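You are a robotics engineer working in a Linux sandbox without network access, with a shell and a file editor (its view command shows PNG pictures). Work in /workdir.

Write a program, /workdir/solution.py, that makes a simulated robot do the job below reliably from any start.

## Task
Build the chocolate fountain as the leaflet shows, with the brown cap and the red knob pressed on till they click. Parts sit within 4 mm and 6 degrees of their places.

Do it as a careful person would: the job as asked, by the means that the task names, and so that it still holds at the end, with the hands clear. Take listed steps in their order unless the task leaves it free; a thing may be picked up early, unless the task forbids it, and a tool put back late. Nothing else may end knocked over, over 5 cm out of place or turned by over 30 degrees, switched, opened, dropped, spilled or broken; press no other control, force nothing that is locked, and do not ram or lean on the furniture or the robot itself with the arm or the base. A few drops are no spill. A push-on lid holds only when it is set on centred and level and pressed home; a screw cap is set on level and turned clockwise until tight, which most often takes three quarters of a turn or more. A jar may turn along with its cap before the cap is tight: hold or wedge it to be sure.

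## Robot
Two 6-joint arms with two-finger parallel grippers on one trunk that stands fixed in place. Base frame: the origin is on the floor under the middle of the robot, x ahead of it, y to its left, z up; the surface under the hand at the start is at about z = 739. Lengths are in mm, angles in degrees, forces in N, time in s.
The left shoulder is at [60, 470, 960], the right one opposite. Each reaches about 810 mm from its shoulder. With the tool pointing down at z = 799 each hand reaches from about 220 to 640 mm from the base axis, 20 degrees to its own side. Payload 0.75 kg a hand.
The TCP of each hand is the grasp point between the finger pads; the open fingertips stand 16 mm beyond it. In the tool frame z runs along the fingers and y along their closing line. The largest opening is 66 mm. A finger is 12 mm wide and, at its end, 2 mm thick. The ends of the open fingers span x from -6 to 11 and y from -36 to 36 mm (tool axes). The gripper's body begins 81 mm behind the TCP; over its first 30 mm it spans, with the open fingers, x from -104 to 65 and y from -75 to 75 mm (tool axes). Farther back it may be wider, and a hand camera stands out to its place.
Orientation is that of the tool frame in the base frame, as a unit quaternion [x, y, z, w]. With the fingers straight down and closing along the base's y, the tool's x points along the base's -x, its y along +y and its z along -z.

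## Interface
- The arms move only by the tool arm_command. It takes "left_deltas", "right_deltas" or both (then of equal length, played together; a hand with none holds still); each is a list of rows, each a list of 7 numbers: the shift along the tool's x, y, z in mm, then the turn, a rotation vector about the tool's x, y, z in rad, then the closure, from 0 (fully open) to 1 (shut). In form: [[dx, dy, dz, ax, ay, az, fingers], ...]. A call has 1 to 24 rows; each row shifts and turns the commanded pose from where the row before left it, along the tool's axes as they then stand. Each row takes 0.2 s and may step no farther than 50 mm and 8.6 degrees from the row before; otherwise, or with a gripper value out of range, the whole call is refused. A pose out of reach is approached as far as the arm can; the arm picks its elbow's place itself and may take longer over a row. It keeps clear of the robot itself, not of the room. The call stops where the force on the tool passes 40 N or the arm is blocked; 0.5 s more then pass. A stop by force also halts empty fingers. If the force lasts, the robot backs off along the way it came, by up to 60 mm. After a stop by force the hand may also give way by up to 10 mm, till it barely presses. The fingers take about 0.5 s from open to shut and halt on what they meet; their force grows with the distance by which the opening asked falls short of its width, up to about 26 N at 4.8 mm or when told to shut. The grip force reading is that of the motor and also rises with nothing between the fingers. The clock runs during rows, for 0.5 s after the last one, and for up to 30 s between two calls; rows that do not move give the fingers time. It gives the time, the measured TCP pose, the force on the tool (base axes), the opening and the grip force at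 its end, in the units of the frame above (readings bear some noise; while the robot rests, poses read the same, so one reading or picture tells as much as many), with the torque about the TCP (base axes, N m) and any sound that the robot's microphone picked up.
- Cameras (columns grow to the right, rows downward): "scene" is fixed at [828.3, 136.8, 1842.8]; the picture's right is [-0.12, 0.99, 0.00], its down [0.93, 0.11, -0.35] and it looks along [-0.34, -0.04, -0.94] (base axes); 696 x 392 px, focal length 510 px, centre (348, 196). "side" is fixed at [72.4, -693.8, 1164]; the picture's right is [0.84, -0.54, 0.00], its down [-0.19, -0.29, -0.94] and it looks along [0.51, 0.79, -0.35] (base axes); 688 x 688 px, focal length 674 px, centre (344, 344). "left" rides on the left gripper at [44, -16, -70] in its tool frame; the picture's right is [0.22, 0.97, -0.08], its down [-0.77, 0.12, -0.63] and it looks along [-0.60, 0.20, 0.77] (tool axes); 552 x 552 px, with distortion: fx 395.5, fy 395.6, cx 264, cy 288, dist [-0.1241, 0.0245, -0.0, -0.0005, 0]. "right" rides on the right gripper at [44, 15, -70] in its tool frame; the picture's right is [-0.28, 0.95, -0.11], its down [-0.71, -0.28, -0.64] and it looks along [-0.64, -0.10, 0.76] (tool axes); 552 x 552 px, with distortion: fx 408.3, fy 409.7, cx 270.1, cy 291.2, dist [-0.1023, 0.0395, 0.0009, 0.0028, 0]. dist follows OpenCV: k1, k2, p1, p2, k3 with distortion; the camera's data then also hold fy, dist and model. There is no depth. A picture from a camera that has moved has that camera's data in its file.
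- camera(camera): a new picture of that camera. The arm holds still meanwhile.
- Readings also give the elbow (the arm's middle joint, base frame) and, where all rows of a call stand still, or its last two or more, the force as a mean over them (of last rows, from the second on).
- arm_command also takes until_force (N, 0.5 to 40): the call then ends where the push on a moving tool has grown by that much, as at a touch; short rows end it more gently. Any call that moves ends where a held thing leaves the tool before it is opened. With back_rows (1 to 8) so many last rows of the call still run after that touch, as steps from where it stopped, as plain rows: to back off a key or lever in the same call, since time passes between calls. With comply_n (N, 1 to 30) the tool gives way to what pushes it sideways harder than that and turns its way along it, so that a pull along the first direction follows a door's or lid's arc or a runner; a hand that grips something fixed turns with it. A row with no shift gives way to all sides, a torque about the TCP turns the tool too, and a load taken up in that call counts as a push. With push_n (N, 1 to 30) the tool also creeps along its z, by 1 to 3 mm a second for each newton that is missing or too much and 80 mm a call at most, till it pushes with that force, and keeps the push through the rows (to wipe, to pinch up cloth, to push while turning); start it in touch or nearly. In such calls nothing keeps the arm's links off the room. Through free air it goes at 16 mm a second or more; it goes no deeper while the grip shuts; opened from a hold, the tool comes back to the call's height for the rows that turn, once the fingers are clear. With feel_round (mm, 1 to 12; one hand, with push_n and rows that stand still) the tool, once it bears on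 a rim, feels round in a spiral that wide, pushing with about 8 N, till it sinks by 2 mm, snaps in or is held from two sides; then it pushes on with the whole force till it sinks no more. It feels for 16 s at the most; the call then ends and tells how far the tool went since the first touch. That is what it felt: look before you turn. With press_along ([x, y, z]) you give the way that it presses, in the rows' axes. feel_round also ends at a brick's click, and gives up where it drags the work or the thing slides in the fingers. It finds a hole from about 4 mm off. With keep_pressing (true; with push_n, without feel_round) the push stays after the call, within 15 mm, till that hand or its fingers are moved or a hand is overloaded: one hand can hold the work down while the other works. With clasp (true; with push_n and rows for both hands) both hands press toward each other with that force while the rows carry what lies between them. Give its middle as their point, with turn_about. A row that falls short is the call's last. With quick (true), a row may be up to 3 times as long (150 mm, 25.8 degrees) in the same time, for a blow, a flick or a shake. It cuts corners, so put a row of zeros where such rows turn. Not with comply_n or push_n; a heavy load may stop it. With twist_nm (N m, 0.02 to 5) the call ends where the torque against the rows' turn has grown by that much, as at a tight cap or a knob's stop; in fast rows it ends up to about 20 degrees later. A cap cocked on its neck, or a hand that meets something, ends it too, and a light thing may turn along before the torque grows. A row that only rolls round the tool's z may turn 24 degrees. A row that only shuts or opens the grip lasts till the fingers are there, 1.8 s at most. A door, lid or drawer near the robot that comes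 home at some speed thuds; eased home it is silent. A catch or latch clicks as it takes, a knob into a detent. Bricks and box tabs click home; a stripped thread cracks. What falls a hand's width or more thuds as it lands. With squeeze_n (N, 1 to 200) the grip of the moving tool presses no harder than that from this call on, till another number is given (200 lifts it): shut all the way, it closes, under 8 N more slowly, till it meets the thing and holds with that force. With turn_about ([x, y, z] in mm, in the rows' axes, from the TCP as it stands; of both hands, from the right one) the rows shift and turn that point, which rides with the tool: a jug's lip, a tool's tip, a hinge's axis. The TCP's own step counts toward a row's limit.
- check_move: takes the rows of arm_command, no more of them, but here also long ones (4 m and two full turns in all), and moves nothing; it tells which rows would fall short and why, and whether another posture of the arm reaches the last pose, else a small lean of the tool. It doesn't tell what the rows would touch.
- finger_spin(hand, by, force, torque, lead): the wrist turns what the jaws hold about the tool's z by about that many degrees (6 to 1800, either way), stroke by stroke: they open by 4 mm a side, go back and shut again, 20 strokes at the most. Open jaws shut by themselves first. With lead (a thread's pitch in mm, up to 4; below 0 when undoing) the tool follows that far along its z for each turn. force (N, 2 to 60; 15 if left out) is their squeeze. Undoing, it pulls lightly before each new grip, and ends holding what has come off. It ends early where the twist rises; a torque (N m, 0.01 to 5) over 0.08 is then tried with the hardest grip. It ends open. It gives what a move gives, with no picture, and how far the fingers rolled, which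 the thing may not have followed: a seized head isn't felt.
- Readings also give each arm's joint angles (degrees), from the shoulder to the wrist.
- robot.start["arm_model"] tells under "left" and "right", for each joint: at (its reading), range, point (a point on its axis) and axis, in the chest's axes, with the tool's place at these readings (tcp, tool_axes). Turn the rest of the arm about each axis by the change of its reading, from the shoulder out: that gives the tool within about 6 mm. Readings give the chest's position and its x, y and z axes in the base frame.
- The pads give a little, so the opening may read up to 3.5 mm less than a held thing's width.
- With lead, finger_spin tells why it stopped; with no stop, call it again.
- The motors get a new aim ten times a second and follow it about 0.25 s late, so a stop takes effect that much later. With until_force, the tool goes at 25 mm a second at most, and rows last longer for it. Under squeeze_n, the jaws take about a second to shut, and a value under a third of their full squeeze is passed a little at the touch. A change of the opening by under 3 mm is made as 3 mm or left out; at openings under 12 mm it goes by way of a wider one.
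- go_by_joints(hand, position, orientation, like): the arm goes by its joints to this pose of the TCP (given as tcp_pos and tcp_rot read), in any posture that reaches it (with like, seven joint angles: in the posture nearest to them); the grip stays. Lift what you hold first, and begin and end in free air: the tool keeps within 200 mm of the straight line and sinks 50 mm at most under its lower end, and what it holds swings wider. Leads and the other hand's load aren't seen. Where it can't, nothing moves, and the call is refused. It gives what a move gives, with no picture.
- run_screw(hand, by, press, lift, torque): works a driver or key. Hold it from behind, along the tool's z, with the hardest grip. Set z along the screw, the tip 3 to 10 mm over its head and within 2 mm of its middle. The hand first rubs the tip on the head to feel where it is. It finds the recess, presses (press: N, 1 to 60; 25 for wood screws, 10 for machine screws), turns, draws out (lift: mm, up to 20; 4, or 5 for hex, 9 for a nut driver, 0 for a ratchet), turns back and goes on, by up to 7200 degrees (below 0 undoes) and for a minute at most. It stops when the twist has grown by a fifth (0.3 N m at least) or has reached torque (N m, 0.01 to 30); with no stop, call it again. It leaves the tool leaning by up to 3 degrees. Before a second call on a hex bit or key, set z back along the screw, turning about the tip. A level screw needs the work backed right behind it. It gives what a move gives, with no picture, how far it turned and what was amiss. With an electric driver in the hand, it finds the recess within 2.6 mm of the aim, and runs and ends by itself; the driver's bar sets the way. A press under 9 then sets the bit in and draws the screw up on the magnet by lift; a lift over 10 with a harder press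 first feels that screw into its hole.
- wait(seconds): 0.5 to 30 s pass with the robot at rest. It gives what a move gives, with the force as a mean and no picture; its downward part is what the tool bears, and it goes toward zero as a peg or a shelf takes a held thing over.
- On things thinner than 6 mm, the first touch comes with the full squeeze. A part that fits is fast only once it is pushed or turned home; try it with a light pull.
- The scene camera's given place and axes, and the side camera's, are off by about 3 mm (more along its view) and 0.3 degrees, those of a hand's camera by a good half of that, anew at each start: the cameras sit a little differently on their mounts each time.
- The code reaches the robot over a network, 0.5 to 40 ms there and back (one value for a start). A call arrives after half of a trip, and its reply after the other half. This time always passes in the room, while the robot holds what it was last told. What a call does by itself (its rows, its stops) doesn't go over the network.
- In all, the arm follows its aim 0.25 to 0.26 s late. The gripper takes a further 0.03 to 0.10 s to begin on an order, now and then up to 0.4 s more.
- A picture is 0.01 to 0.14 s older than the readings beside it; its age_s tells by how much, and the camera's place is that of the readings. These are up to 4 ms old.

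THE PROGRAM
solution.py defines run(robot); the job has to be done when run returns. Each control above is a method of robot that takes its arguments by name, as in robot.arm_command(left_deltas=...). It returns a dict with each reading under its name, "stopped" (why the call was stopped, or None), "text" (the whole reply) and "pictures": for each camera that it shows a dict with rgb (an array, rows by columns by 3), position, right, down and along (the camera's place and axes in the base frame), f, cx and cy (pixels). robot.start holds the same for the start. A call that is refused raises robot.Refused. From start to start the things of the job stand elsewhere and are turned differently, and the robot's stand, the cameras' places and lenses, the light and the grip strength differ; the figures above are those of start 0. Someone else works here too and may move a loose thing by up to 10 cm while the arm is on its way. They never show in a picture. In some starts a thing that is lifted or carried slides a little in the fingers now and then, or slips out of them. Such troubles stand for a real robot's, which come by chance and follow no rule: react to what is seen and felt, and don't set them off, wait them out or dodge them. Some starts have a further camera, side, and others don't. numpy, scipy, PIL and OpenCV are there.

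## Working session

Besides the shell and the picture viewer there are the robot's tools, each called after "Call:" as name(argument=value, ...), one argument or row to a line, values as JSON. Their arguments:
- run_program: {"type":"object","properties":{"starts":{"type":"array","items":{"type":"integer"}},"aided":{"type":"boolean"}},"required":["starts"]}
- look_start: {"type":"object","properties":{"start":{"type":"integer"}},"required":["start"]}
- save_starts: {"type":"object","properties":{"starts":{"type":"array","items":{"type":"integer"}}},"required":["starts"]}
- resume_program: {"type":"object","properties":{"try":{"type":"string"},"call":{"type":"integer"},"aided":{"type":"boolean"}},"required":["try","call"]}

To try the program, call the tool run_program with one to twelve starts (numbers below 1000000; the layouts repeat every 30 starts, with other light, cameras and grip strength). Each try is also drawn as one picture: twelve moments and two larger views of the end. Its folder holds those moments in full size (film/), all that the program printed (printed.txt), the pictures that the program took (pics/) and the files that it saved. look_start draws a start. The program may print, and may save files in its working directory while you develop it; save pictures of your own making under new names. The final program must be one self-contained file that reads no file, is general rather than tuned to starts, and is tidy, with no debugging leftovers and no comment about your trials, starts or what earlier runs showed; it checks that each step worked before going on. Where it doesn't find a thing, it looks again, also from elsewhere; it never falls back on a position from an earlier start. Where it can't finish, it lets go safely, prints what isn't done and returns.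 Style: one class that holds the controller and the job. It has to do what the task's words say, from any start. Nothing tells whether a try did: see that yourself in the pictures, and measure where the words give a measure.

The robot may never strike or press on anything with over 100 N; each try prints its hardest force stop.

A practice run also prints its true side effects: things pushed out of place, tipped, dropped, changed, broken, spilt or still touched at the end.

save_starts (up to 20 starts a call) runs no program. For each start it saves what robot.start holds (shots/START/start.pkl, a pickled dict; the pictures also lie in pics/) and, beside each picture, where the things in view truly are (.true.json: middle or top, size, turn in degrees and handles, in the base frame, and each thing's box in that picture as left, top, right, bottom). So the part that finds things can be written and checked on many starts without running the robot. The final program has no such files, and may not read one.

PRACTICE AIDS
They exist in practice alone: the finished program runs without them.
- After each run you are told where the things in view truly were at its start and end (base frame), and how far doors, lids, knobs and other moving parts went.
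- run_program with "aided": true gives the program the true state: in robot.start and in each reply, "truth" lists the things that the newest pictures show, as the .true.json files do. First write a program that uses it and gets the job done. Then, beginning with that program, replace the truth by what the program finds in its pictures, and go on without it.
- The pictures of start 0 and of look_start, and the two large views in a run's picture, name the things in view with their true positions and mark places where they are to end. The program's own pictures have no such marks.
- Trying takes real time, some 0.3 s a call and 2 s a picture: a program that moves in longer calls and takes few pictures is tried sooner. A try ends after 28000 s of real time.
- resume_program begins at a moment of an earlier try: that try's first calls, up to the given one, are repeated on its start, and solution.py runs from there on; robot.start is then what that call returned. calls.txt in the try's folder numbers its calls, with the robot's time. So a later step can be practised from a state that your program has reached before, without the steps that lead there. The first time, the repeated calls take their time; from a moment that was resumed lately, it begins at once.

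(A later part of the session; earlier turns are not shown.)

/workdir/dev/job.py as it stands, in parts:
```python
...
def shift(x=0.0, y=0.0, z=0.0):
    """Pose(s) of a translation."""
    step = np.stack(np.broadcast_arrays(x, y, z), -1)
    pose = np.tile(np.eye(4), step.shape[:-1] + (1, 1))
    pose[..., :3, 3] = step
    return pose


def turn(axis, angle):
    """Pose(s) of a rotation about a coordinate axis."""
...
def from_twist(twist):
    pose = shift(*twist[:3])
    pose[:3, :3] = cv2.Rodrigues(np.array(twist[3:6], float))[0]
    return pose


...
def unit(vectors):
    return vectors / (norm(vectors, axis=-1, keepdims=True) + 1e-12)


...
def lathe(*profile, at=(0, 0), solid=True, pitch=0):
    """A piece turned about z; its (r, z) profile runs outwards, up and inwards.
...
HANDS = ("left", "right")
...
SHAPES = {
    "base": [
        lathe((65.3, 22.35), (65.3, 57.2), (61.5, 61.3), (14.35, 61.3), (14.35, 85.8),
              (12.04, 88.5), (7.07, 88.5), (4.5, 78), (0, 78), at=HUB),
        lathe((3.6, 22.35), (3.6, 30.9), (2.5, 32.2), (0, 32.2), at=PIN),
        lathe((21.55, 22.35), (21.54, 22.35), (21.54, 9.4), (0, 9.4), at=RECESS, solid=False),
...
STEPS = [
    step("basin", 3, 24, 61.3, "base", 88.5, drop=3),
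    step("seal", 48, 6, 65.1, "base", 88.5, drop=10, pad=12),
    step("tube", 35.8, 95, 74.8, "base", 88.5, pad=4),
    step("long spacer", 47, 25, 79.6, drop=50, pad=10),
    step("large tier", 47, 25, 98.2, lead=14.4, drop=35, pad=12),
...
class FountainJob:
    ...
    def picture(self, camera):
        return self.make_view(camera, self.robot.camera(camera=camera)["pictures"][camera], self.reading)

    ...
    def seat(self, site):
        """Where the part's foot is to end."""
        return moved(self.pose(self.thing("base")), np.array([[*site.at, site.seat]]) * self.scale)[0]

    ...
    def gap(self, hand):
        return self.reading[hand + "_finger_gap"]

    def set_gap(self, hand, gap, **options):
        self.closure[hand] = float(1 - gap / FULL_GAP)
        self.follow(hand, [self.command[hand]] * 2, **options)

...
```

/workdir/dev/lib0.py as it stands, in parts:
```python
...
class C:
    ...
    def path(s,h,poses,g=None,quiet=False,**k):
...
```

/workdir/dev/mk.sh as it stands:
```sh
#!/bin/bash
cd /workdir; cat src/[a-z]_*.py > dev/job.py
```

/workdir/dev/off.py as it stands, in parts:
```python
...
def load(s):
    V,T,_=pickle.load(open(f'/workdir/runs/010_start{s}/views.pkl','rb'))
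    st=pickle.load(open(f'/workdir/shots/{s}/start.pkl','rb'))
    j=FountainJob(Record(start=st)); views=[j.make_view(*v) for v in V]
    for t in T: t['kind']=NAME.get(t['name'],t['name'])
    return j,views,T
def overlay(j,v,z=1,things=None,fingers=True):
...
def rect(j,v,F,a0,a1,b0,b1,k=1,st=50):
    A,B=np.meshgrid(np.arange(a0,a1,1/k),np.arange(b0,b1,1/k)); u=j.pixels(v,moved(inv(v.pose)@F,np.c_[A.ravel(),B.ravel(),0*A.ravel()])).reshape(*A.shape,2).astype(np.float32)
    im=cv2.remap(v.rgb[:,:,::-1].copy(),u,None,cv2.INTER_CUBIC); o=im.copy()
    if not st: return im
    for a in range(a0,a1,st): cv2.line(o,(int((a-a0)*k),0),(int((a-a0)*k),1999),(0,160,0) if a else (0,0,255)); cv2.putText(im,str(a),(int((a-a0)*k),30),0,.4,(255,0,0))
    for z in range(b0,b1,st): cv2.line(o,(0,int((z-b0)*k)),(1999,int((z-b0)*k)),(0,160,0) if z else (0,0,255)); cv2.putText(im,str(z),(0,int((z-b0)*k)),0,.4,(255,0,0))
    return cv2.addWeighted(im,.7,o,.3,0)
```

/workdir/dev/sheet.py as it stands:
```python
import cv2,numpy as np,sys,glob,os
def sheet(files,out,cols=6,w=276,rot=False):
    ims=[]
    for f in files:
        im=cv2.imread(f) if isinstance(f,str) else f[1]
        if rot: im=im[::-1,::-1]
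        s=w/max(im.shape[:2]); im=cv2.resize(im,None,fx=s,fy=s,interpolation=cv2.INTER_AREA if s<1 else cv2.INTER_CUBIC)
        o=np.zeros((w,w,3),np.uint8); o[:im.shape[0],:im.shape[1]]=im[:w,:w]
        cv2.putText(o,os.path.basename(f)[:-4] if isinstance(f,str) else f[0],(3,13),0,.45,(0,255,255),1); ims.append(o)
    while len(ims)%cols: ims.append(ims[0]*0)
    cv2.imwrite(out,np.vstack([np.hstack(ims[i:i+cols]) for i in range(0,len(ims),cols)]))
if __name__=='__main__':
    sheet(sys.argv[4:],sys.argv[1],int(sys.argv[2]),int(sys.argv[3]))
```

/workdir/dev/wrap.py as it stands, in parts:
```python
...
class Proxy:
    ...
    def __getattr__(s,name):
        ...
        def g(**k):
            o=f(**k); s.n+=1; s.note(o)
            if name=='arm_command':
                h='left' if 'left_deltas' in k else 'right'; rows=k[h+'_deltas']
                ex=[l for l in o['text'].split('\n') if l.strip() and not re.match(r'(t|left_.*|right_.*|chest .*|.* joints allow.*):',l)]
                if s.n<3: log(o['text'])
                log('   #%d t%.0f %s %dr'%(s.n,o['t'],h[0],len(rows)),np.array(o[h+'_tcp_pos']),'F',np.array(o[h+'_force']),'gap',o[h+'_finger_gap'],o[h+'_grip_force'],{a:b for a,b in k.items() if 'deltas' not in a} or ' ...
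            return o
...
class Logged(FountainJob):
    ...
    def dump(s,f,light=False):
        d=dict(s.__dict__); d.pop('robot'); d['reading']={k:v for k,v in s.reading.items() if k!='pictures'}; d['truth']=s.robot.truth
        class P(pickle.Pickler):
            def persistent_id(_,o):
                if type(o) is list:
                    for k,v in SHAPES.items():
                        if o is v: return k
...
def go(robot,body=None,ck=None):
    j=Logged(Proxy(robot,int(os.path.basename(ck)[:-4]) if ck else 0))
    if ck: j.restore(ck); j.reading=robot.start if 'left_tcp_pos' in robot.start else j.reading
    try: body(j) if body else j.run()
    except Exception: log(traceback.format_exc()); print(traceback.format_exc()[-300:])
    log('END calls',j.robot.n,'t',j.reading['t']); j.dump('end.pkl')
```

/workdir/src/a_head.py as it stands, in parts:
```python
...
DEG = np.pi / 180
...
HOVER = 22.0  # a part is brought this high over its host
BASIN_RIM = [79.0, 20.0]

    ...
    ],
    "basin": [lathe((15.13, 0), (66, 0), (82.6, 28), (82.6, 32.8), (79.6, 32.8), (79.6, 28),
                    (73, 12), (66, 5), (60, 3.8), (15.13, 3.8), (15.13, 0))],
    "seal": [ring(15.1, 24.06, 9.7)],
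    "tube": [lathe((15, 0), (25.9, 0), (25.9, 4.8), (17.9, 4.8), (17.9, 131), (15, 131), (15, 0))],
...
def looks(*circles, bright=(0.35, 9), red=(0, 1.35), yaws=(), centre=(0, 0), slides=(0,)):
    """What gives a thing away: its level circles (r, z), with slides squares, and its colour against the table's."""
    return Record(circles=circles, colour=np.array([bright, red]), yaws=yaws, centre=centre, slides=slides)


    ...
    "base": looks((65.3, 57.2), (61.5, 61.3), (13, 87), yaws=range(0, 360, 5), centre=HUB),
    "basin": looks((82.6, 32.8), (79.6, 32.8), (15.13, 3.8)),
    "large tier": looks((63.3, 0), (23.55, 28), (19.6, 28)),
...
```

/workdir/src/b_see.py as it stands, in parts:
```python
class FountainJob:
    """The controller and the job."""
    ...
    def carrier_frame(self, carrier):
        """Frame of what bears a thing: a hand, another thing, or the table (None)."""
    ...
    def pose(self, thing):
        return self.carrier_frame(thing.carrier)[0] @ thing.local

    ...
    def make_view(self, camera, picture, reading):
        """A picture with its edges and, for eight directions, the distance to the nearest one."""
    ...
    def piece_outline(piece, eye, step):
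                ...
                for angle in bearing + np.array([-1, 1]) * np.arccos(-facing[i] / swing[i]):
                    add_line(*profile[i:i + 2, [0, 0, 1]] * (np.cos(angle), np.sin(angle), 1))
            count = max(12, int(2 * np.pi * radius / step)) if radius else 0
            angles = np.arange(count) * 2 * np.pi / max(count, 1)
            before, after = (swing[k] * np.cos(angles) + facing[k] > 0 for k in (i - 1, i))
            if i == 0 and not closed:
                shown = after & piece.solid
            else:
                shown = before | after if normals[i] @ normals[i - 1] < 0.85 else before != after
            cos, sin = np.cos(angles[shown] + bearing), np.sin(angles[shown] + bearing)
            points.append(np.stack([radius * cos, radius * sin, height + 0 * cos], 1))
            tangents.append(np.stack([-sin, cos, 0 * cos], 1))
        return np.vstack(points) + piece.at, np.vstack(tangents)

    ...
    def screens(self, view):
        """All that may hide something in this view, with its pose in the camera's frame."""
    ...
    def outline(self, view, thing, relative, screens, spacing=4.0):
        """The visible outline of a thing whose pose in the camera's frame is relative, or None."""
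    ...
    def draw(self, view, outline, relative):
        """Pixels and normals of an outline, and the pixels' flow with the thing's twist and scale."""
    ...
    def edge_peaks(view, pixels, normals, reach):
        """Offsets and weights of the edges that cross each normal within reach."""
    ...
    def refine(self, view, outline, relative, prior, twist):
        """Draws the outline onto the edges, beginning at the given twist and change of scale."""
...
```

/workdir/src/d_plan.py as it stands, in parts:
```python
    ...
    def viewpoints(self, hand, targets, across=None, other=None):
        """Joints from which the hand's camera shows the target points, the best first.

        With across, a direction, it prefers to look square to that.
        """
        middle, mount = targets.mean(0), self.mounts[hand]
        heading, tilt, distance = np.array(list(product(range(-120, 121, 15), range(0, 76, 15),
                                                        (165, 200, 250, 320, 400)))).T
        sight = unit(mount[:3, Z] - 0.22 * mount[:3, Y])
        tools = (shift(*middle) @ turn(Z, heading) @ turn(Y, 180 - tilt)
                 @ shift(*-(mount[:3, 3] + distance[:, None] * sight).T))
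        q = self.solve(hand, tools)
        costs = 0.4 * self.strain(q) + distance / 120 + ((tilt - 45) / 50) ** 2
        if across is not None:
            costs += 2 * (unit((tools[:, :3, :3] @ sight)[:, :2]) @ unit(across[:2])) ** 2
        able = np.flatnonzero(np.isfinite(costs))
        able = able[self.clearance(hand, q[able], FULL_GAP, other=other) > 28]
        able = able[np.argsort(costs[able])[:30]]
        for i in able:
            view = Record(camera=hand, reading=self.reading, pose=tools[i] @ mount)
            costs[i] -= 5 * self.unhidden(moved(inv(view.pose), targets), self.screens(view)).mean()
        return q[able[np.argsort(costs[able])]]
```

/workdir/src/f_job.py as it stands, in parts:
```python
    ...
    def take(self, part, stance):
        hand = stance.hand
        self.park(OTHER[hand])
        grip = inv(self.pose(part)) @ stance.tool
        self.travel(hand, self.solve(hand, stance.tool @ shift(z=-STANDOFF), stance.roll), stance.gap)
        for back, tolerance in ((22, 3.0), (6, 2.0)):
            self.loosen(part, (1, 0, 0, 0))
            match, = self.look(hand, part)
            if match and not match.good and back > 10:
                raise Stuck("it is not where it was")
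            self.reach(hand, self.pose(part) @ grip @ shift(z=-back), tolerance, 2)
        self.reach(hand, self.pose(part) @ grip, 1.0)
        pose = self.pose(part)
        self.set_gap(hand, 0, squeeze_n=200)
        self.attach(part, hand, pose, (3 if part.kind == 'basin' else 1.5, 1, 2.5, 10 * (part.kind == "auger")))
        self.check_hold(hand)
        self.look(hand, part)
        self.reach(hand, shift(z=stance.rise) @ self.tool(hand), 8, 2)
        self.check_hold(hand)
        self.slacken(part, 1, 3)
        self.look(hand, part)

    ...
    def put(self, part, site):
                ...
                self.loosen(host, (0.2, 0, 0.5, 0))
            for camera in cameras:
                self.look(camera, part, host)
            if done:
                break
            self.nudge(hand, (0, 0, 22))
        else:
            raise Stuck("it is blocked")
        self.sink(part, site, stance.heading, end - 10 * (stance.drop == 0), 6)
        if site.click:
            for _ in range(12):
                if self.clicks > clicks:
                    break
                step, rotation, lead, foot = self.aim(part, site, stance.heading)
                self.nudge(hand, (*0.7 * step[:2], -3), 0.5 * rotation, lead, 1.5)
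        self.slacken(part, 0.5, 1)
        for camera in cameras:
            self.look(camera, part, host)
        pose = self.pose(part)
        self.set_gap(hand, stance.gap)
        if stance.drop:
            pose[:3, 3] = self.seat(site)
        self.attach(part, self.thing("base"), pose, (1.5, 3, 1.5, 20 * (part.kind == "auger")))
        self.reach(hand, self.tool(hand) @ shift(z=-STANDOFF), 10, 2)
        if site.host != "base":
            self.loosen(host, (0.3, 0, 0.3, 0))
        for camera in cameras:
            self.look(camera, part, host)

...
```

```bash
cd /workdir; cat > dev/lg.py <<'E'
import sys,re
"""compact log: lg.py run [from call] [to call]"""
import glob
f=glob.glob('/workdir/runs/*%s/log.txt'%sys.argv[1].replace(':','_start'))[0]
a=int(sys.argv[2]) if len(sys.argv)>2 else 42; b=int(sys.argv[3]) if len(sys.argv)>3 else 1e9
n=0; out=''; F=''
for l in open(f):
    m=re.search(r'[#@](\d+)',l)
    if m: n=int(m.group(1))
    if n<a or n>b: continue
    l=re.sub(r' +',' ',l.strip()).replace('[ ','[').replace(' ]',']')
    m=re.match(r'aim \[(.*?)\] \[(.*?)\] over entry (\S+) seat (\S+)',l)
    if m: out+=' (%s|%s%s)'%(m.group(3),m.group(1).replace(' ',','),F); F=''; continue
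    m=re.match(r'#\d+ t\d+ \w \d+r \[.*?\] F \[(.*?)\] gap (\S+) (\S+)(.*)',l)
    if m:
        fz=float(m.group(1).split()[2]); F=' F%.0f'%fz if fz>4 else ''
        if m.group(4).strip(): out+=' <#%d gap %s %s %s>'%(n,m.group(2),m.group(3),m.group(4).strip()[:110])
        continue
    if re.match(r'-> (reach|watch|sink) True|REACH|TRAVEL|WATCH|SINK|PLAN|-> plan|TRUE hub',l): continue
    if ' look ' in l:
        l=re.sub(r'base [-\d][^;]*(; |$)','',l); l=re.sub(r' sh\S+','',l).replace(' look ',' ')
        l=re.sub(r' sp[012] su[0-4] \[-?0\.[0-3]? -?0\.[0-3]? -?0\.[0-3]?\] \[-?0\.[0-4]? -?0\.[0-4]?\]','',l)
    out+='\n'+l
print(out)
E
python3 dev/lg.py 016:2 55; python3 dev/lg.py 016:5; grep -A12 "TAKE.*seal" runs/016_start2/log.txt | grep gap | cut -c1-120
```

```text
 <#55 gap 2.4 33.1 {'squeeze_n': 200}>
#56 l: basin 0.66 sp14 su6 [-7.3 1.2 0.3] [0.3 0.1]
#58 l: basin 0.56 sp10 su0 [-0.8 -0.3 -0.9] [-0.6 0.5]
TRUE fountain basin [406.0, 219.0, 790.0] [772.0, 809.0] tilt 1 yaw -161.0 est [402.5 224.9 773.7] tilt 1.0
PUT @58 basin basin
#60 l: basin 0.59 sp7 su0 [0.1 -0.4 0.3] [-0.2 0.1]
#62 r: basin 0.71 sp2 su5 [1.3 0.4 -0.6] [-0. -0.3]
#63 l: basin 0.57 (25.6|-1.,-3.2) (19.1|0.4,-1.6) (17.0|-0.2,1.6) (14.0|-0.4,0.9) (13.0|-0.2,1.2)
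#68 r: basin 0.63 sp1 su4 [-0.5 0. 0.2] [-0. 0.1]
#69 l: basin BAD 0.41 (13.3|-0.3,0.9) (10.3|-0.4,1.9) (6.1|-0.,-0.7)
#72 r: basin 0.52
#73 l: basin 0.56 (6.0|-0.,-0.7) (6.2|-0.4,-0.1) (2.1|-0.2,-1.1) (-2.4|0.1,-1.6) (-5.3|0.4,-1.) (-8.3|0.4,-0.7)
#79 r: basin 0.67 sp4 su1 [0.2 0.1 -0.8] [-0.3 -0.5]
#80 l: basin 0.52 (-9.0|0.3,-0.4) (-10.0|-0.3,1.1)
-> sink False
#82 r: basin 0.65 sp4 su0 [-0.2 0.1 0.1] [-0. -0.2]
#83 l: basin 0.52
#86 r: basin 0.52 sp7 su16 [-1.3 -1.3 -9.5] [-2.4 -2.1]
#87 l: basin BAD 0.30 sp1 su4 [-0.6 -0.4 -0.1] [0.1 -0.]
TRUE fountain basin [509.0, -12.0, 822.0] [806.0, 838.0] tilt 0 yaw 126.0 est [506.8 -4.8 812.4] tilt 3.5
TAKE @87 seal hand=left cost=0.4 roll=-29.3 drop=0.0 heading=-120 rise=35 gap=66.0 tilt=23
#90 l: seal 0.87 sp4 su1 [1.2 0.2 -0.2] [-0.1 0.]
#93 l: seal 0.81 sp4 su0 [0.5 0.1 0.] [-0.1 0.] <#97 gap 25.2 29.6 {'squeeze_n': 200}>
STUCK in take it is not between the fingers
Traceback (most recent call last):
File "/workdir/dev/wrap.py", line 80, in go
try: body(j) if body else j.run()
~~~~~^^
File "/workdir/dev/job.py", line 1440, in run
self.take(part, stance)
~~~~~~~~~^^^^^^^^^^^^^^
File "/workdir/dev/wrap.py", line 67, in g
try: r=f(s,*a,**k)
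~^^^^^^^^^^
File "/workdir/dev/job.py", line 1318, in take
self.check_hold(hand)
~~~~~~~~~~~~~~~^^^^^^
File "/workdir/dev/job.py", line 1301, in check_hold
raise Stuck("it is not between the fingers")
job.Stuck: it is not between the fingers

END calls 97 t 126.5

TAKE @42 basin hand=left cost=0.1 roll=19.5 drop=0.0 heading=-30 rise=35 gap=29 tilt=0
#45 l: basin 0.50 sp3 su0 [-0.3 -0.3 0.1] [0. -0.]
#48 l: basin 0.51 sp3 su0 [-0.3 0. 0.] [0. -0.] <#51 gap 2.4 33.4 {'squeeze_n': 200}>
#52 l: basin 0.62 sp16 su6 [-6.3 3.3 -0.1] [-0. -0.1]
#54 l: basin 0.62 sp10 su0 [-0.5 0.1 -1.3] [-0.6 0.5]
TRUE fountain basin [375.0, 198.0, 780.0] [761.0, 798.0] tilt 1 yaw -68.0 est [377.5 197. 763.1] tilt 0.7
PUT @54 basin basin
#56 l: basin 0.56 sp7 su8 [0.4 -0.2 -4.1] [-1.8 -0.7]
#59 r: basin 0.66 sp1 su7 [0.4 0.9 -0.3] [0.7 -0.1]
#60 l: basin 0.58 (21.3|-1.7,-3.6) (15.2|0.3,-0.9) (13.7|-0.9,0.4)
#63 r: basin 0.84 sp1 su19 [0.4 -0.1 -0.2] [0.2 0.2]
#64 l: basin 0.49 (13.5|-1.,0.7) (12.7|-1.5,1.4) (12.4|-1.1,1.) (8.3|0.5,0.9) (7.0|0.1,1.7) (4.2|0.3,0.6)
#70 r: basin 0.67 sp1 su5 [-0.4 0.2 0.] [-0. 0.]
#71 l: basin BAD 0.39 (4.3|0.4,0.4) (3.5|0.3,0.8) (-0.7|0.9,-0.7) (-5.4|1.,-1.6) (-8.4|0.1,0.3)
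#76 r: basin 0.67 sp4 su23 [-3.8 1.6 1.6] [0.7 1.1]
#77 l: basin BAD 0.40 sp2 su3 [0.4 -0.3 0.4] [0.1 0.4] (-6.8|1.7,-3.3) (-10.6|1.,-2.6) (-13.6|0.6,-0.5)
-> sink False
#80 r: basin 0.67 sp3 su8 [-2. 1.7 2.6] [1.9 0.5]
#81 l: basin BAD 0.34
#84 r: basin 0.63 sp6 su13 [0.9 -0.8 -9.7] [0.9 1.6]
#85 l: basin BAD 0.28
TRUE fountain basin [452.0, 13.0, 812.0] [796.0, 828.0] tilt 0 yaw -110.0 est [453.9 13.9 801.4] tilt 4.8
TAKE @85 seal hand=left cost=0.3 roll=-38.7 drop=0.0 heading=-80 rise=35 gap=66.0 tilt=15
#89 l: seal 0.85 sp3 su0 [-0.3 0.4 -0.1] [-0. -0.]
#92 l: seal 0.79 sp4 su0 [0.1 0. 0.1] [0. 0.] <#95 gap 26.8 29.7 {'squeeze_n': 200}>
#96 l: seal BAD 0.28 sp8 su1 [1. 0.2 -0.1] [-1.9 1.5]
#98 l: seal BAD 0.25 sp9 su1 [1.2 -0.3 -0.2] [-2. 1.]
TRUE shaft seal [343.0, 386.0, 773.0] [767.0, 779.0] tilt 2 yaw -26.0 est [349.4 386.9 768.] tilt 2.0
PUT @98 seal seal
#101 l: seal BAD 0.26 sp10 su0 [0.8 -0.3 -0.1] [-1.4 0.8]
#103 r: seal 0.74 sp4 su15 [-0.2 0.5 -2.1] [-0.3 10.9]
#104 l: seal BAD 0.20 sp4 su3 [-0.7 -0.7 0.8] [-0.5 0.1] (25.7|-0.4,-2.6) (17.9|1.6,-1.5) (13.8|0.3,-0.7)
#107 r: seal 0.54 sp0 su4 [0.4 -0.1 -0.2] [0.1 0.4]
#108 l: seal BAD 0.21 sp3 su3 [-0.8 -0.5 0.7] [-0.3 0.1] (13.8|-0.,-0.5) (12.0|-0.5,-0.9) (9.7|0.,-0.1) (7.6|0.6,0.6) (7.2|-0.4,0.7) (3.1|0.3,0.6)
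#114 r: seal 0.52 sp1 su4 [0.7 -0.5 0.1] [0.3 -0.2]
#115 l: seal BAD 0.23 sp3 su5 [-1.3 -0.6 0.9] [-0.2 0.2] (3.2|-0.3,1.2) (0.9|0.3,0.2) (-0.2|-0.4,-0.2) (-1.1|-0.3,0.3) (-2.0|-0.1,1.2) (-1.6|-0.2,1.2) (-1.6|1.5,1.2) (-1.2|0.4,0.3)
-> sink False
#123 r: seal 0.46 sp1 su5 [0.4 -0.1 0.5] [1.5 0.4]
#124 l: seal BAD 0.28 sp3 su10 [-1.4 -1.2 1.6] [-0.6 0.2]
#126 r: seal 0.57 sp0 su4 [-0.2 0.4 0.2] [1. 0.4]
#127 l: seal BAD 0.19 sp3 su5 [-1.4 -0.7 0.8] [0.1 0.3] (15.5|0.7,-0.3) (15.0|-0.1,-1.4) (11.5|-0.4,-1.2)
#130 r: seal 0.60 sp0 su1 [-0.1 0.1 0.1] [0.5 -0.]
#131 l: seal BAD 0.17 sp3 su3 [-1. -0.5 0.6] [-0.3 0.1] (11.6|-0.3,-1.3) (9.5|0.6,-0.9) (8.5|-0.,-0.3) (7.3|-0.9,0.2) (5.2|-0.3,0.4)
#136 r: seal 0.54 sp0 su1 [0. 0.1 0.1] [0.5 0.1]
#137 l: seal BAD 0.18 sp3 su3 [-0.9 -0.4 0.8] [-0. 0.1] (5.2|-0.4,0.3) (2.3|-0.3,-0.7) (-0.2|-0.3,-1.2) (-0.1|-0.8,-0.8) (0.1|-0.7,0.) (0.1|-0.8,-0.5) (-0.5|-0.2,-1.8) (0.4|-0.9,1.4 F6)
-> sink False
#145 r: seal 0.53 sp1 su4 [0.1 -0.8 0.4] [0.1 -0.5]
#146 l: seal BAD 0.21 sp3 su3 [-1.1 -0.4 0.7] [0.1 0.]
#148 r: seal 0.55 sp0 su1 [-0.2 0.2 0.2] [0.6 0.1]
#149 l: seal BAD 0.17 sp3 su4 [-1.3 -0.5 0.6] [-0.2 0.1] (12.0|2.7,-1.7)
#150 r: seal 0.53
#151 l: seal BAD 0.17 sp3 su4 [-1.2 -0.4 0.6] [0. 0.1] (12.2|2.8,-1.9) (16.2|0.6,1.5) (13.7|-0.2,1.) (13.1|-0.4,0.7) (9.6|-0.,0.9) (7.3|0.4,0.5) (5.9|-0.2,0.6)
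#158 r: seal 0.54
#159 l: seal BAD 0.19 sp3 su4 [-1.2 -0.3 0.5] [0. 0.1] (5.8|-0.2,0.5) (1.7|0.6,-0.2) (0.4|0.1,0.) (0.2|0.,0.1 F4) (0.3|-0.2,0.3 F6)
STUCK in sink it is not between the fingers
STUCK in put it is not between the fingers
Traceback (most recent call last):
File "/workdir/dev/wrap.py", line 80, in go
try: body(j) if body else j.run()
~~~~~^^
File "/workdir/dev/job.py", line 1441, in run
self.put(part, site)
~~~~~~~~^^^^^^^^^^^^
File "/workdir/dev/wrap.py", line 67, in g
try: r=f(s,*a,**k)
~^^^^^^^^^^
File "/workdir/dev/job.py", line 1404, in put
done = self.sink(part, site, stance.heading, max(end, self.entry(site)[Z] - 7), 2.5, (1.5, 2.5, 3.5))
File "/workdir/dev/wrap.py", line 67, in g
try: r=f(s,*a,**k)
~^^^^^^^^^^
File "/workdir/dev/job.py", line 1374, in sink
self.check_hold(hand)
~~~~~~~~~~~~~~~^^^^^^
File "/workdir/dev/job.py", line 1301, in check_hold
raise Stuck("it is not between the fingers")
job.Stuck: it is not between the fingers

END calls 164 t 200.0
TAKE @87 seal hand=left cost=0.4 roll=-29.3 drop=0.0 heading=-120 rise=35 gap=66.0 tilt=23
   #88 t115 r 24r [ 256.4 -446.  1016.2] F [2.4 0.3 0.3] gap 66.1 0.2   
   #89 t120 l 23r [289.7 453.6 817.4] F [ 4.4 -0.1 -1.6] gap 66.1 0.2   
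   #91 t122 l 5r [279.  447.9 783.1] F [1.5 1.7 1.4] gap 66.1 0.2   
   #92 t122 l 1r [280.5 448.  780.7] F [-0.3 -0.2  3. ] gap 66.1 0.0   
   #94 t123 l 2r [281.  445.2 767. ] F [0.4 0.2 2.9] gap 66.1 0.1   
```

```bash
cd /workdir; r=runs/016_start5/ov; python3 dev/sheet.py tmp/a.png 3 520 $r/059.jpg $r/080.jpg $r/084.jpg $r/092.jpg $r/098.jpg $r/123.jpg
```

```text
(no output)
```

View /workdir/tmp/a.png

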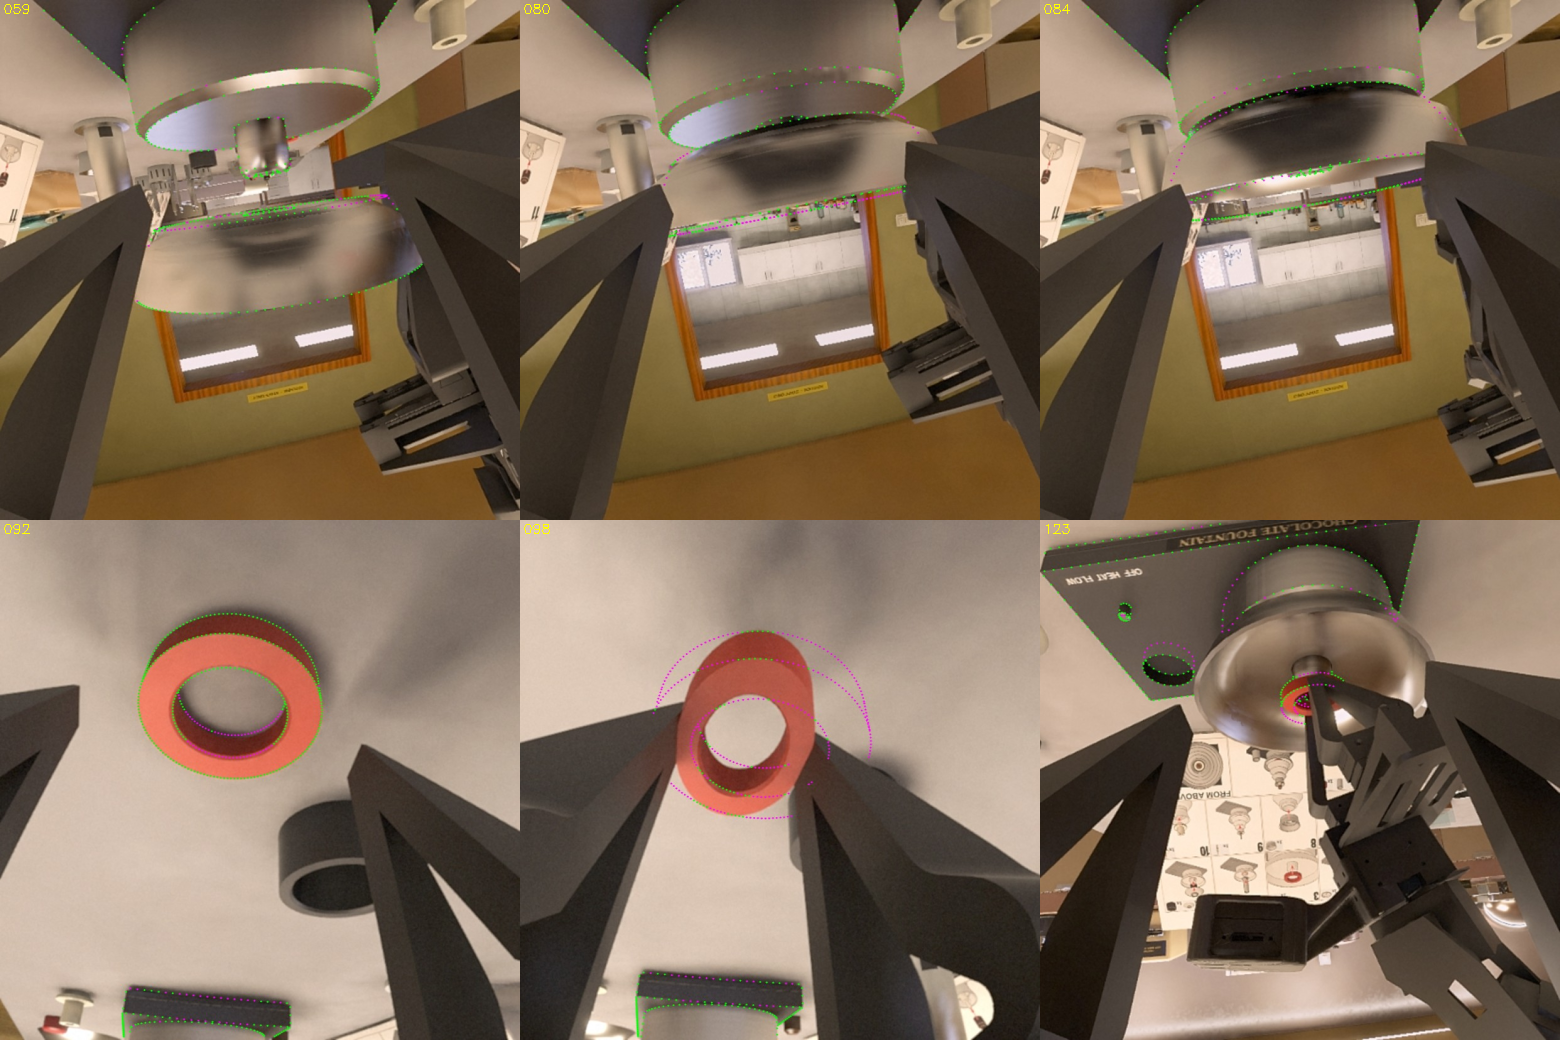

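```bash
cd /workdir; sed -n 95,96p runs/016_start5/calls.txt | cut -c1-150; cat > solution.py <<'E'
import sys; sys.path.insert(0,'/workdir/dev')
from wrap import *
def body(j):
    for n in (1,2,3,5,8):
        j.set_gap('left',0,squeeze_n=n); print(n,j.gap('left'),j.reading['left_grip_force'],j.reading['t'],end=' | ')
        j.set_gap('left',0,squeeze_n=n); print(j.gap('left'),j.reading['left_grip_force'],end=' | ')
        j.reading=j.robot.wait(seconds=5); print(j.gap('left'),j.reading['left_grip_force'])
        j.picture('left'); j.set_gap('left',60)
    for g in (50,48,46,44):
        j.set_gap('left',g,squeeze_n=200); print(g,j.gap('left'),j.reading['left_grip_force']); j.picture('left'); j.set_gap('left',60)
def run(robot): go(robot,body)
E
```

```text
95 124.7 s arm_command
96 124.7 s camera
```

Call:
resume_program(
  try="016_start5",
  call=94,
  aided=true,
)

```text
start 5: the program ran to its end; ended at 185 s after 37 calls; force stops 0; side effects: the hand isn't clear of fo seal; picture: runs/017_start5/film.png
truly, at the start (base frame, mm): fountain base middle [460.0, -32.0, 778.0], turned -80.0 degrees; fountain basin middle [385.0, 193.0, 751.0], turned -75.0 degrees; shaft seal middle [343.0, 382.0, 739.0], turned -23.0 degrees; tower tube middle [575.0, 191.0, 800.0], turned -140.0 degrees; long spacer middle [663.0, -337.0, 751.0], turned -166.0 degrees; large tier middle [357.0, -277.0, 748.0], turned 149.0 degrees; short spacer middle [406.0, 335.0, 746.0], turned -99.0 degrees; medium tier middle [445.0, -416.0, 748.0], turned -177.0 degrees; short spacer middle [476.0, 441.0, 746.0], turned 42.0 degrees; small tier middle [475.0, -240.0, 748.0], turned 121.0 degrees; tower crown middle [617.0, 316.0, 747.0], turned -25.0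 degrees; white auger middle [732.0, 416.0, 824.0], turned 39.0 degrees; auger guide middle [332.0, 9.0, 749.0], turned 0.0 degrees; skewer cup middle [499.0, -325.0, 768.0], turned -40.0 degrees; auger cap middle [574.0, -51.0, 744.0], turned -82.0 degrees; switch knob middle [320.0, -149.0, 743.0], turned 166.0 degrees
truly, at the end (base frame, mm): fountain base middle [460.0, -32.0, 778.0], turned -80.0 degrees; fountain basin middle [452.0, 13.0, 812.0], turned -110.0 degrees; shaft seal middle [342.0, 380.0, 739.0], turned -26.0 degrees; tower tube middle [575.0, 191.0, 800.0], turned -140.0 degrees; long spacer middle [663.0, -337.0, 751.0], turned -166.0 degrees; large tier middle [357.0, -277.0, 748.0], turned 149.0 degrees; short spacer middle [406.0, 335.0, 746.0], turned -99.0 degrees; medium tier middle [445.0, -416.0, 748.0], turned -177.0 degrees; short spacer middle [476.0, 441.0, 746.0], turned 42.0 degrees; small tier middle [475.0, -240.0, 748.0], turned 121.0 degrees; tower crown middle [617.0, 316.0, 747.0], turned -25.0 degrees; white auger middle [732.0, 416.0, 824.0], turned 39.0 degrees; auger guide middle [332.0, 9.0, 749.0], turned 0.0 degrees; skewer cup middle [499.0, -325.0, 768.0], turned -40.0 degrees; auger cap middle [574.0, -51.0, 744.0], turned -82.0 degrees; switch knob middle [320.0, -149.0, 743.0], turned 166.0 degrees
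1 63.6 2.3 128.8 | 63.6 1.6 | 63.6 1.4
2 44.8 1.8 138.6 | 44.8 1.5 | 44.8 1.8
3 41.6 2.4 148.4 | 41.6 2.9 | 41.6 2.5
5 40.0 3.4 158.4 | 40.0 4.2 | 40.0 3.4
8 39.2 7.4 168.0 | 38.4 5.5 | 38.4 5.1
50 50.4 0.1
48 48.0 0.1
46 46.4 0.1
44 44.0 1.3
```

```bash
cd /workdir; cat > dev/t14.py <<'E'
from off import *
ims=[]
for f in sorted(glob.glob('runs/017_start5/pics/*_left.png')):
    im=cv2.imread(f); m=(im[...,2].astype(int)>1.7*im[...,1])&(im[...,2]>50); m=cv2.morphologyEx(m.astype(np.uint8),cv2.MORPH_OPEN,np.ones((3,3)))
    P=np.argwhere(m)[:,::-1]; d=unit(np.array([.97,.12])); print(f[-12:],np.ptp(P@d).round(1),P.mean(0))
    ims.append((f[-12:],im[80:380,120:420]))
sheet(ims,'tmp/a.png',5,280)
E
python3 dev/t14.py
```

```text
117_left.png 288.1 [243.2  219.11]
124_left.png 287.9 [233.61 216.68]
130_left.png 275.2 [232.34 217.75]
136_left.png 270.1 [232.81 220.62]
142_left.png 262.6 [230.92 223.47]
145_left.png 281.0 [236.04 222.35]
148_left.png 278.4 [233.57 222.61]
151_left.png 278.8 [231.47 223.07]
155_left.png 278.1 [229.83 221.58]
```

View /workdir/tmp/a.png

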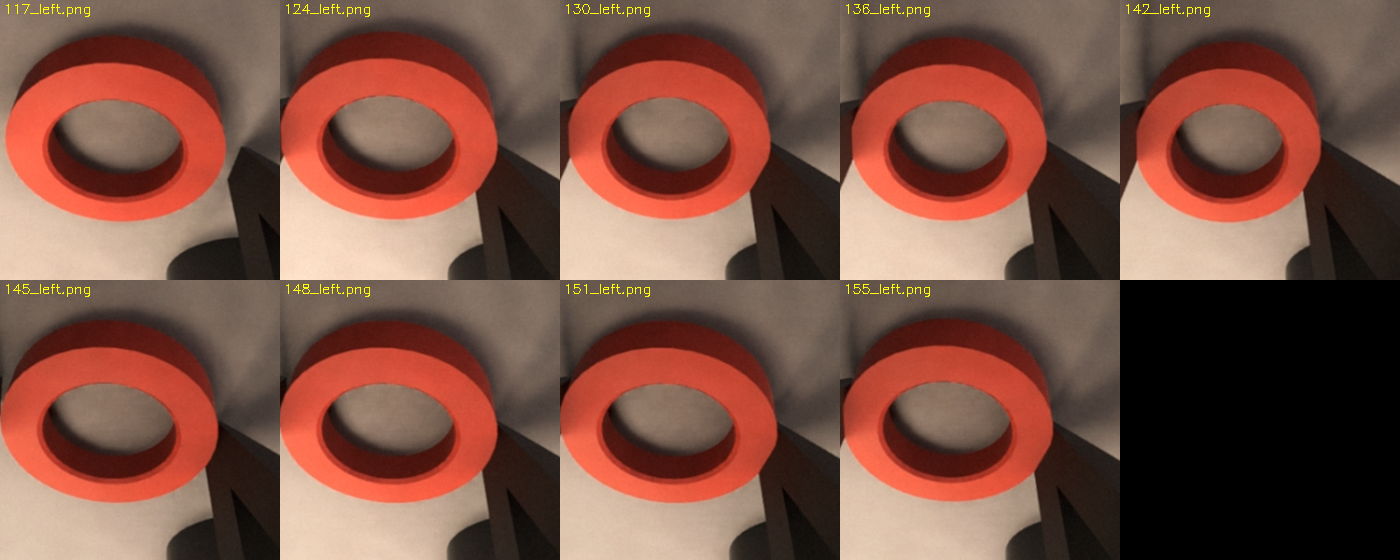

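```bash
cd /workdir; cat >> dev/off.py <<'E'
def state(f):
    class U(pickle.Unpickler):
        def persistent_load(_,k): return SHAPES[k]
    j=FountainJob.__new__(FountainJob); j.__dict__.update(U(open(f,'rb')).load()); return j
def moment(run,n):
    """filter state after look n, and that view"""
    d=glob.glob('/workdir/runs/*%s'%run.replace(':','_start'))[0]; j=state(f'{d}/ov/{n:03d}.pkl')
    if hasattr(j,'pic'): cam,p=j.pic; p=dict(p,rgb=cv2.imdecode(p['rgb'],1))
    else:
        import json
        k=sorted(glob.glob(d+'/ov/*.pkl')).index(f'{d}/ov/{n:03d}.pkl')-len(glob.glob(d+'/ov/*.pkl')); f=sorted(glob.glob(d+'/pics/*.png'))[k]
        p=json.load(open(f[:-3]+'json')); p['rgb']=cv2.imread(f)[:,:,::-1]; cam=f.split('_')[-1][:-4]
    return j,j.make_view(cam,p,j.reading)
def section(j,v,pose,r,z0,z1,k=5,st=10):
    d=v.pose[:3,3]-pose[:3,3]; P=pose@turn(Z,np.degrees(np.arctan2(*(inv(pose)[:3,:3]@d)[1::-1]))+90)@turn(X,-90)
    return rect(j,v,P@np.diag([j.scale]*3+[1]),-r,r,-z1,-z0,k,st)
E
python3 - <<'E'
p='/workdir/dev/wrap.py'; s=open(p).read()
s=s.replace("            if name=='arm_command':","            if name=='camera': p=o['pictures'][k['camera']]; s.pic=(k['camera'],dict(p,rgb=cv2.imencode('.png',np.asarray(p['rgb'],np.uint8))[1]))\n            if name=='arm_command':")
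s=s.replace("        class P(pickle","        if light: d['pic']=s.robot.pic\n        class P(pickle")
open(p,'w').write(s)
E
cat > dev/t15.py <<'E'
from off import *
ims=[]
for run,n in (('016:5',84),('016:2',86)):
    j,v=moment(run,n); ims.append(section(j,v,shift(*j.seat(STEPS[0])),100,-20,50,7))
j,v=moment('011:2',59); ims.append(section(j,v,j.pose(j.parts[0]),100,-20,50,7))
cv2.imwrite('tmp/a.png',(255*(np.vstack(ims)/255)**.7).astype(np.uint8))
E
python3 dev/t15.py; df -h /workdir | tail -1
```

```text
/dev/vda        252G  2.4G   79G   3% /
```

View /workdir/tmp/a.png

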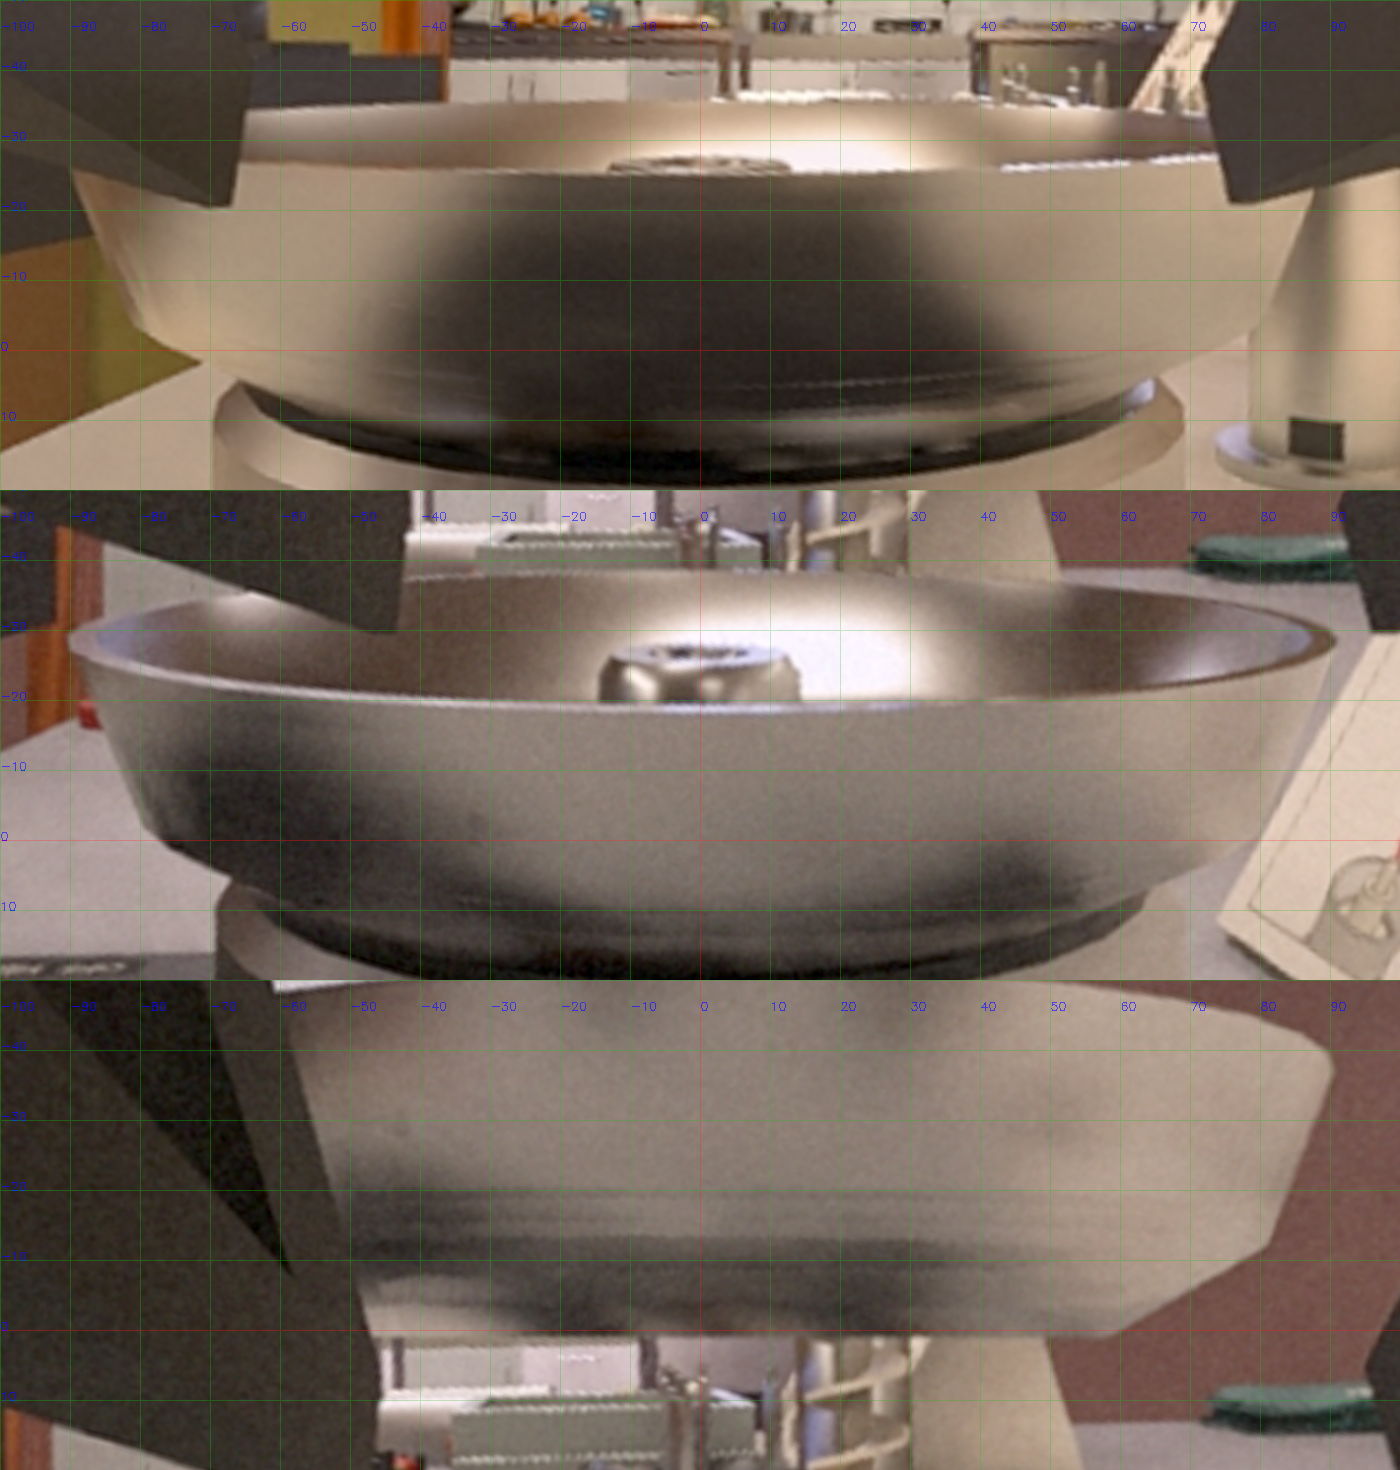

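```bash
cd /workdir; export OMP_NUM_THREADS=1; sed -i 's/normals\[i - 1\] < 0.85/normals[i - 1] < 0.745/' src/b_see.py; dev/mk.sh; cat > dev/refit.py <<'E'
from off import *
def refit(kind,shape,p,moments,step=.5,rounds=4,prior=(1.5,1.5,1.5,.02,.02,0,0),poses=None):
    D=[]
    for i,(run,n) in enumerate(moments):
        j,v=moment(run,n); c=[t for t in j.things if t.kind==kind]; t=([x for x in c if x.carrier in HANDS] or c)[0]
        D.append([j,v,t,inv(v.pose)@(poses(j,t) if poses else j.pose(t)),j.screens(v)])
    P=np.diag(np.array(prior,float)**2)
    def cost(p,keep=False):
        pcs=shape(*p); S=[]
        for d in D:
            j,v,t,rel,scr=d; t.pieces=pcs; o=j.outline(v,t,rel,scr,2.5)
            if not o: continue
            m=j.refine(v,o,rel,P,np.zeros(7)); rel=rel@from_twist(m.twist)
            if keep: d[3]=rel
            px,n,_=j.draw(v,o,rel); off,w=j.edge_peaks(v,px,n,5); S.append((w*(np.exp(-.5*(off/.7)**2)+np.exp(-.5*(off/2)**2))/2).max(1).mean())
        return np.array(S)
    p=np.array(p,float); st=np.ones(len(p))*step
    for r in range(rounds):
        cost(p,True); best=cost(p).mean()
        for i in range(len(p)):
            for sg in (1,-1):
                for _ in range(6):
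                    q=p.copy(); q[i]+=sg*st[i]; c=cost(q).mean()
                    if c<=best: break
                    p,best=q,c
        print(p,round(best,3)); st*=.6
    print(cost(p,True)); ims=[]
    for j,v,t,rel,_ in D: t.local=inv(j.carrier_frame(t.carrier)[0])@v.pose@rel; ims.append(('',overlay(j,v,1.5,[t],False)))
    return p,ims
E
cat > dev/t16.py <<'E'
from refit import *
sh=lambda a,b,c,d,e,f,g,h:[lathe((a,0),(b,0),(c,d),(e,f),(g,f),(c-2.5,d+2),(b-1,h),(a,h),(a,0))]
M=[('016:5',n) for n in (45,54,59,84,103)]+[('016:2',n) for n in (58,62,86)]+[('011:2',n) for n in (45,55,59)]
p,ims=refit('basin',sh,(15.13,56,75,11,82.6,32.8,79.6,3.8),M,poses=lambda j,t: shift(*j.seat(STEPS[0])) if t.carrier not in HANDS+(None,) else j.pose(t))
sheet([ims[i] for i in (1,4,7,10)],'tmp/a.png',4,390)
E
python3 dev/t16.py
```

```text
[15.13 56.   74.5  11.   82.6  32.8  79.6   3.3 ] 0.744
[15.13 56.   74.8  11.3  82.6  32.2  79.6   3.3 ] 0.752
[15.13 56.   75.16 11.48 82.6  32.2  79.6   3.12] 0.764
[15.13 56.32 75.16 11.48 82.6  32.2  79.71  3.12] 0.8
[0.77 0.8  0.8  0.82 0.86 0.76 0.91 0.75 0.8  0.61 0.92]
```

View /workdir/tmp/a.png

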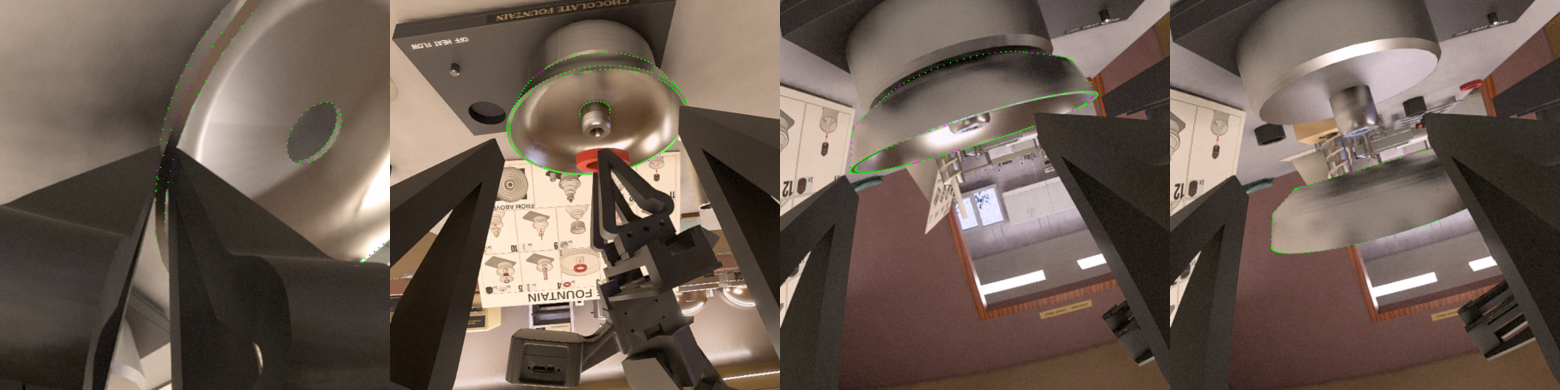

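```bash
cd /workdir; python3 - <<'E'
p='src/a_head.py'; s=open(p).read()
a=s.index('    "basin": [lathe'); b=s.index('    "seal": [ring')
s=s[:a]+'''    "basin": [lathe((15.13, 0), (56.3, 0), (75.2, 11.5), (82.6, 32.4), (79.7, 32.4), (72.7, 13.5),
                    (55.3, 3.1), (15.13, 3.1), (15.13, 0))],
'''+s[b:]
s=s.replace('looks((82.6, 32.8), (79.6, 32.8), (15.13, 3.8))','looks((82.6, 32.4), (79.7, 32.4), (15.13, 3.1))')
s=s.replace('BASIN_RIM = [79.0, 20.0]','BASIN_RIM = (77.5, 19.5)  # radius and lean of the wall where it is pinched')
open(p,'w').write(s)
p='src/d_plan.py'; s=open(p).read()
s=s.replace('range(0, 76, 15),','range(-10, 51, 10),').replace('((tilt - 45) / 50) ** 2','((tilt - 15) / 20) ** 2')
open(p,'w').write(s)
p='src/f_job.py'; s=open(p).read()
s=s.replace("        if stance.drop:\n            pose[:3, 3] = self.seat(site)\n","        pose = shift(*self.seat(site)) @ turn(Z, np.arctan2(pose[Y, X], pose[X, X]) / DEG)\n")
s=s.replace("self.set_gap(hand, 0, squeeze_n=200)","self.set_gap(hand, 43.7 * self.scale if part.kind == 'seal' else 0)")
s=s.replace("(3 if part.kind == 'basin' else 1.5, 1, 2.5,","(6 if part.kind == 'basin' else 1.5, 1, 2.5,")
s=s.replace("end - 10 * (stance.drop == 0), 6)","end - 10 * (stance.drop == 0), 6, (1.5, 1.5))")
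open(p,'w').write(s)
E
dev/mk.sh; cat > solution.py <<'E'
import sys; sys.path.insert(0,'/workdir/dev')
from wrap import *
def run(robot): go(robot)
E
cp solution.py dev/sol_wrap.py; sed -i 's/print(traceback.format_exc()\[-300:\])/print(traceback.format_exc().split("\\n")[-2])/; s/except Exception: log(traceback.format_exc())/except Exception as e: log(repr(e) if isinstance(e,Stuck) else traceback.format_exc())/' dev/wrap.py
```

```text
(no output)
```

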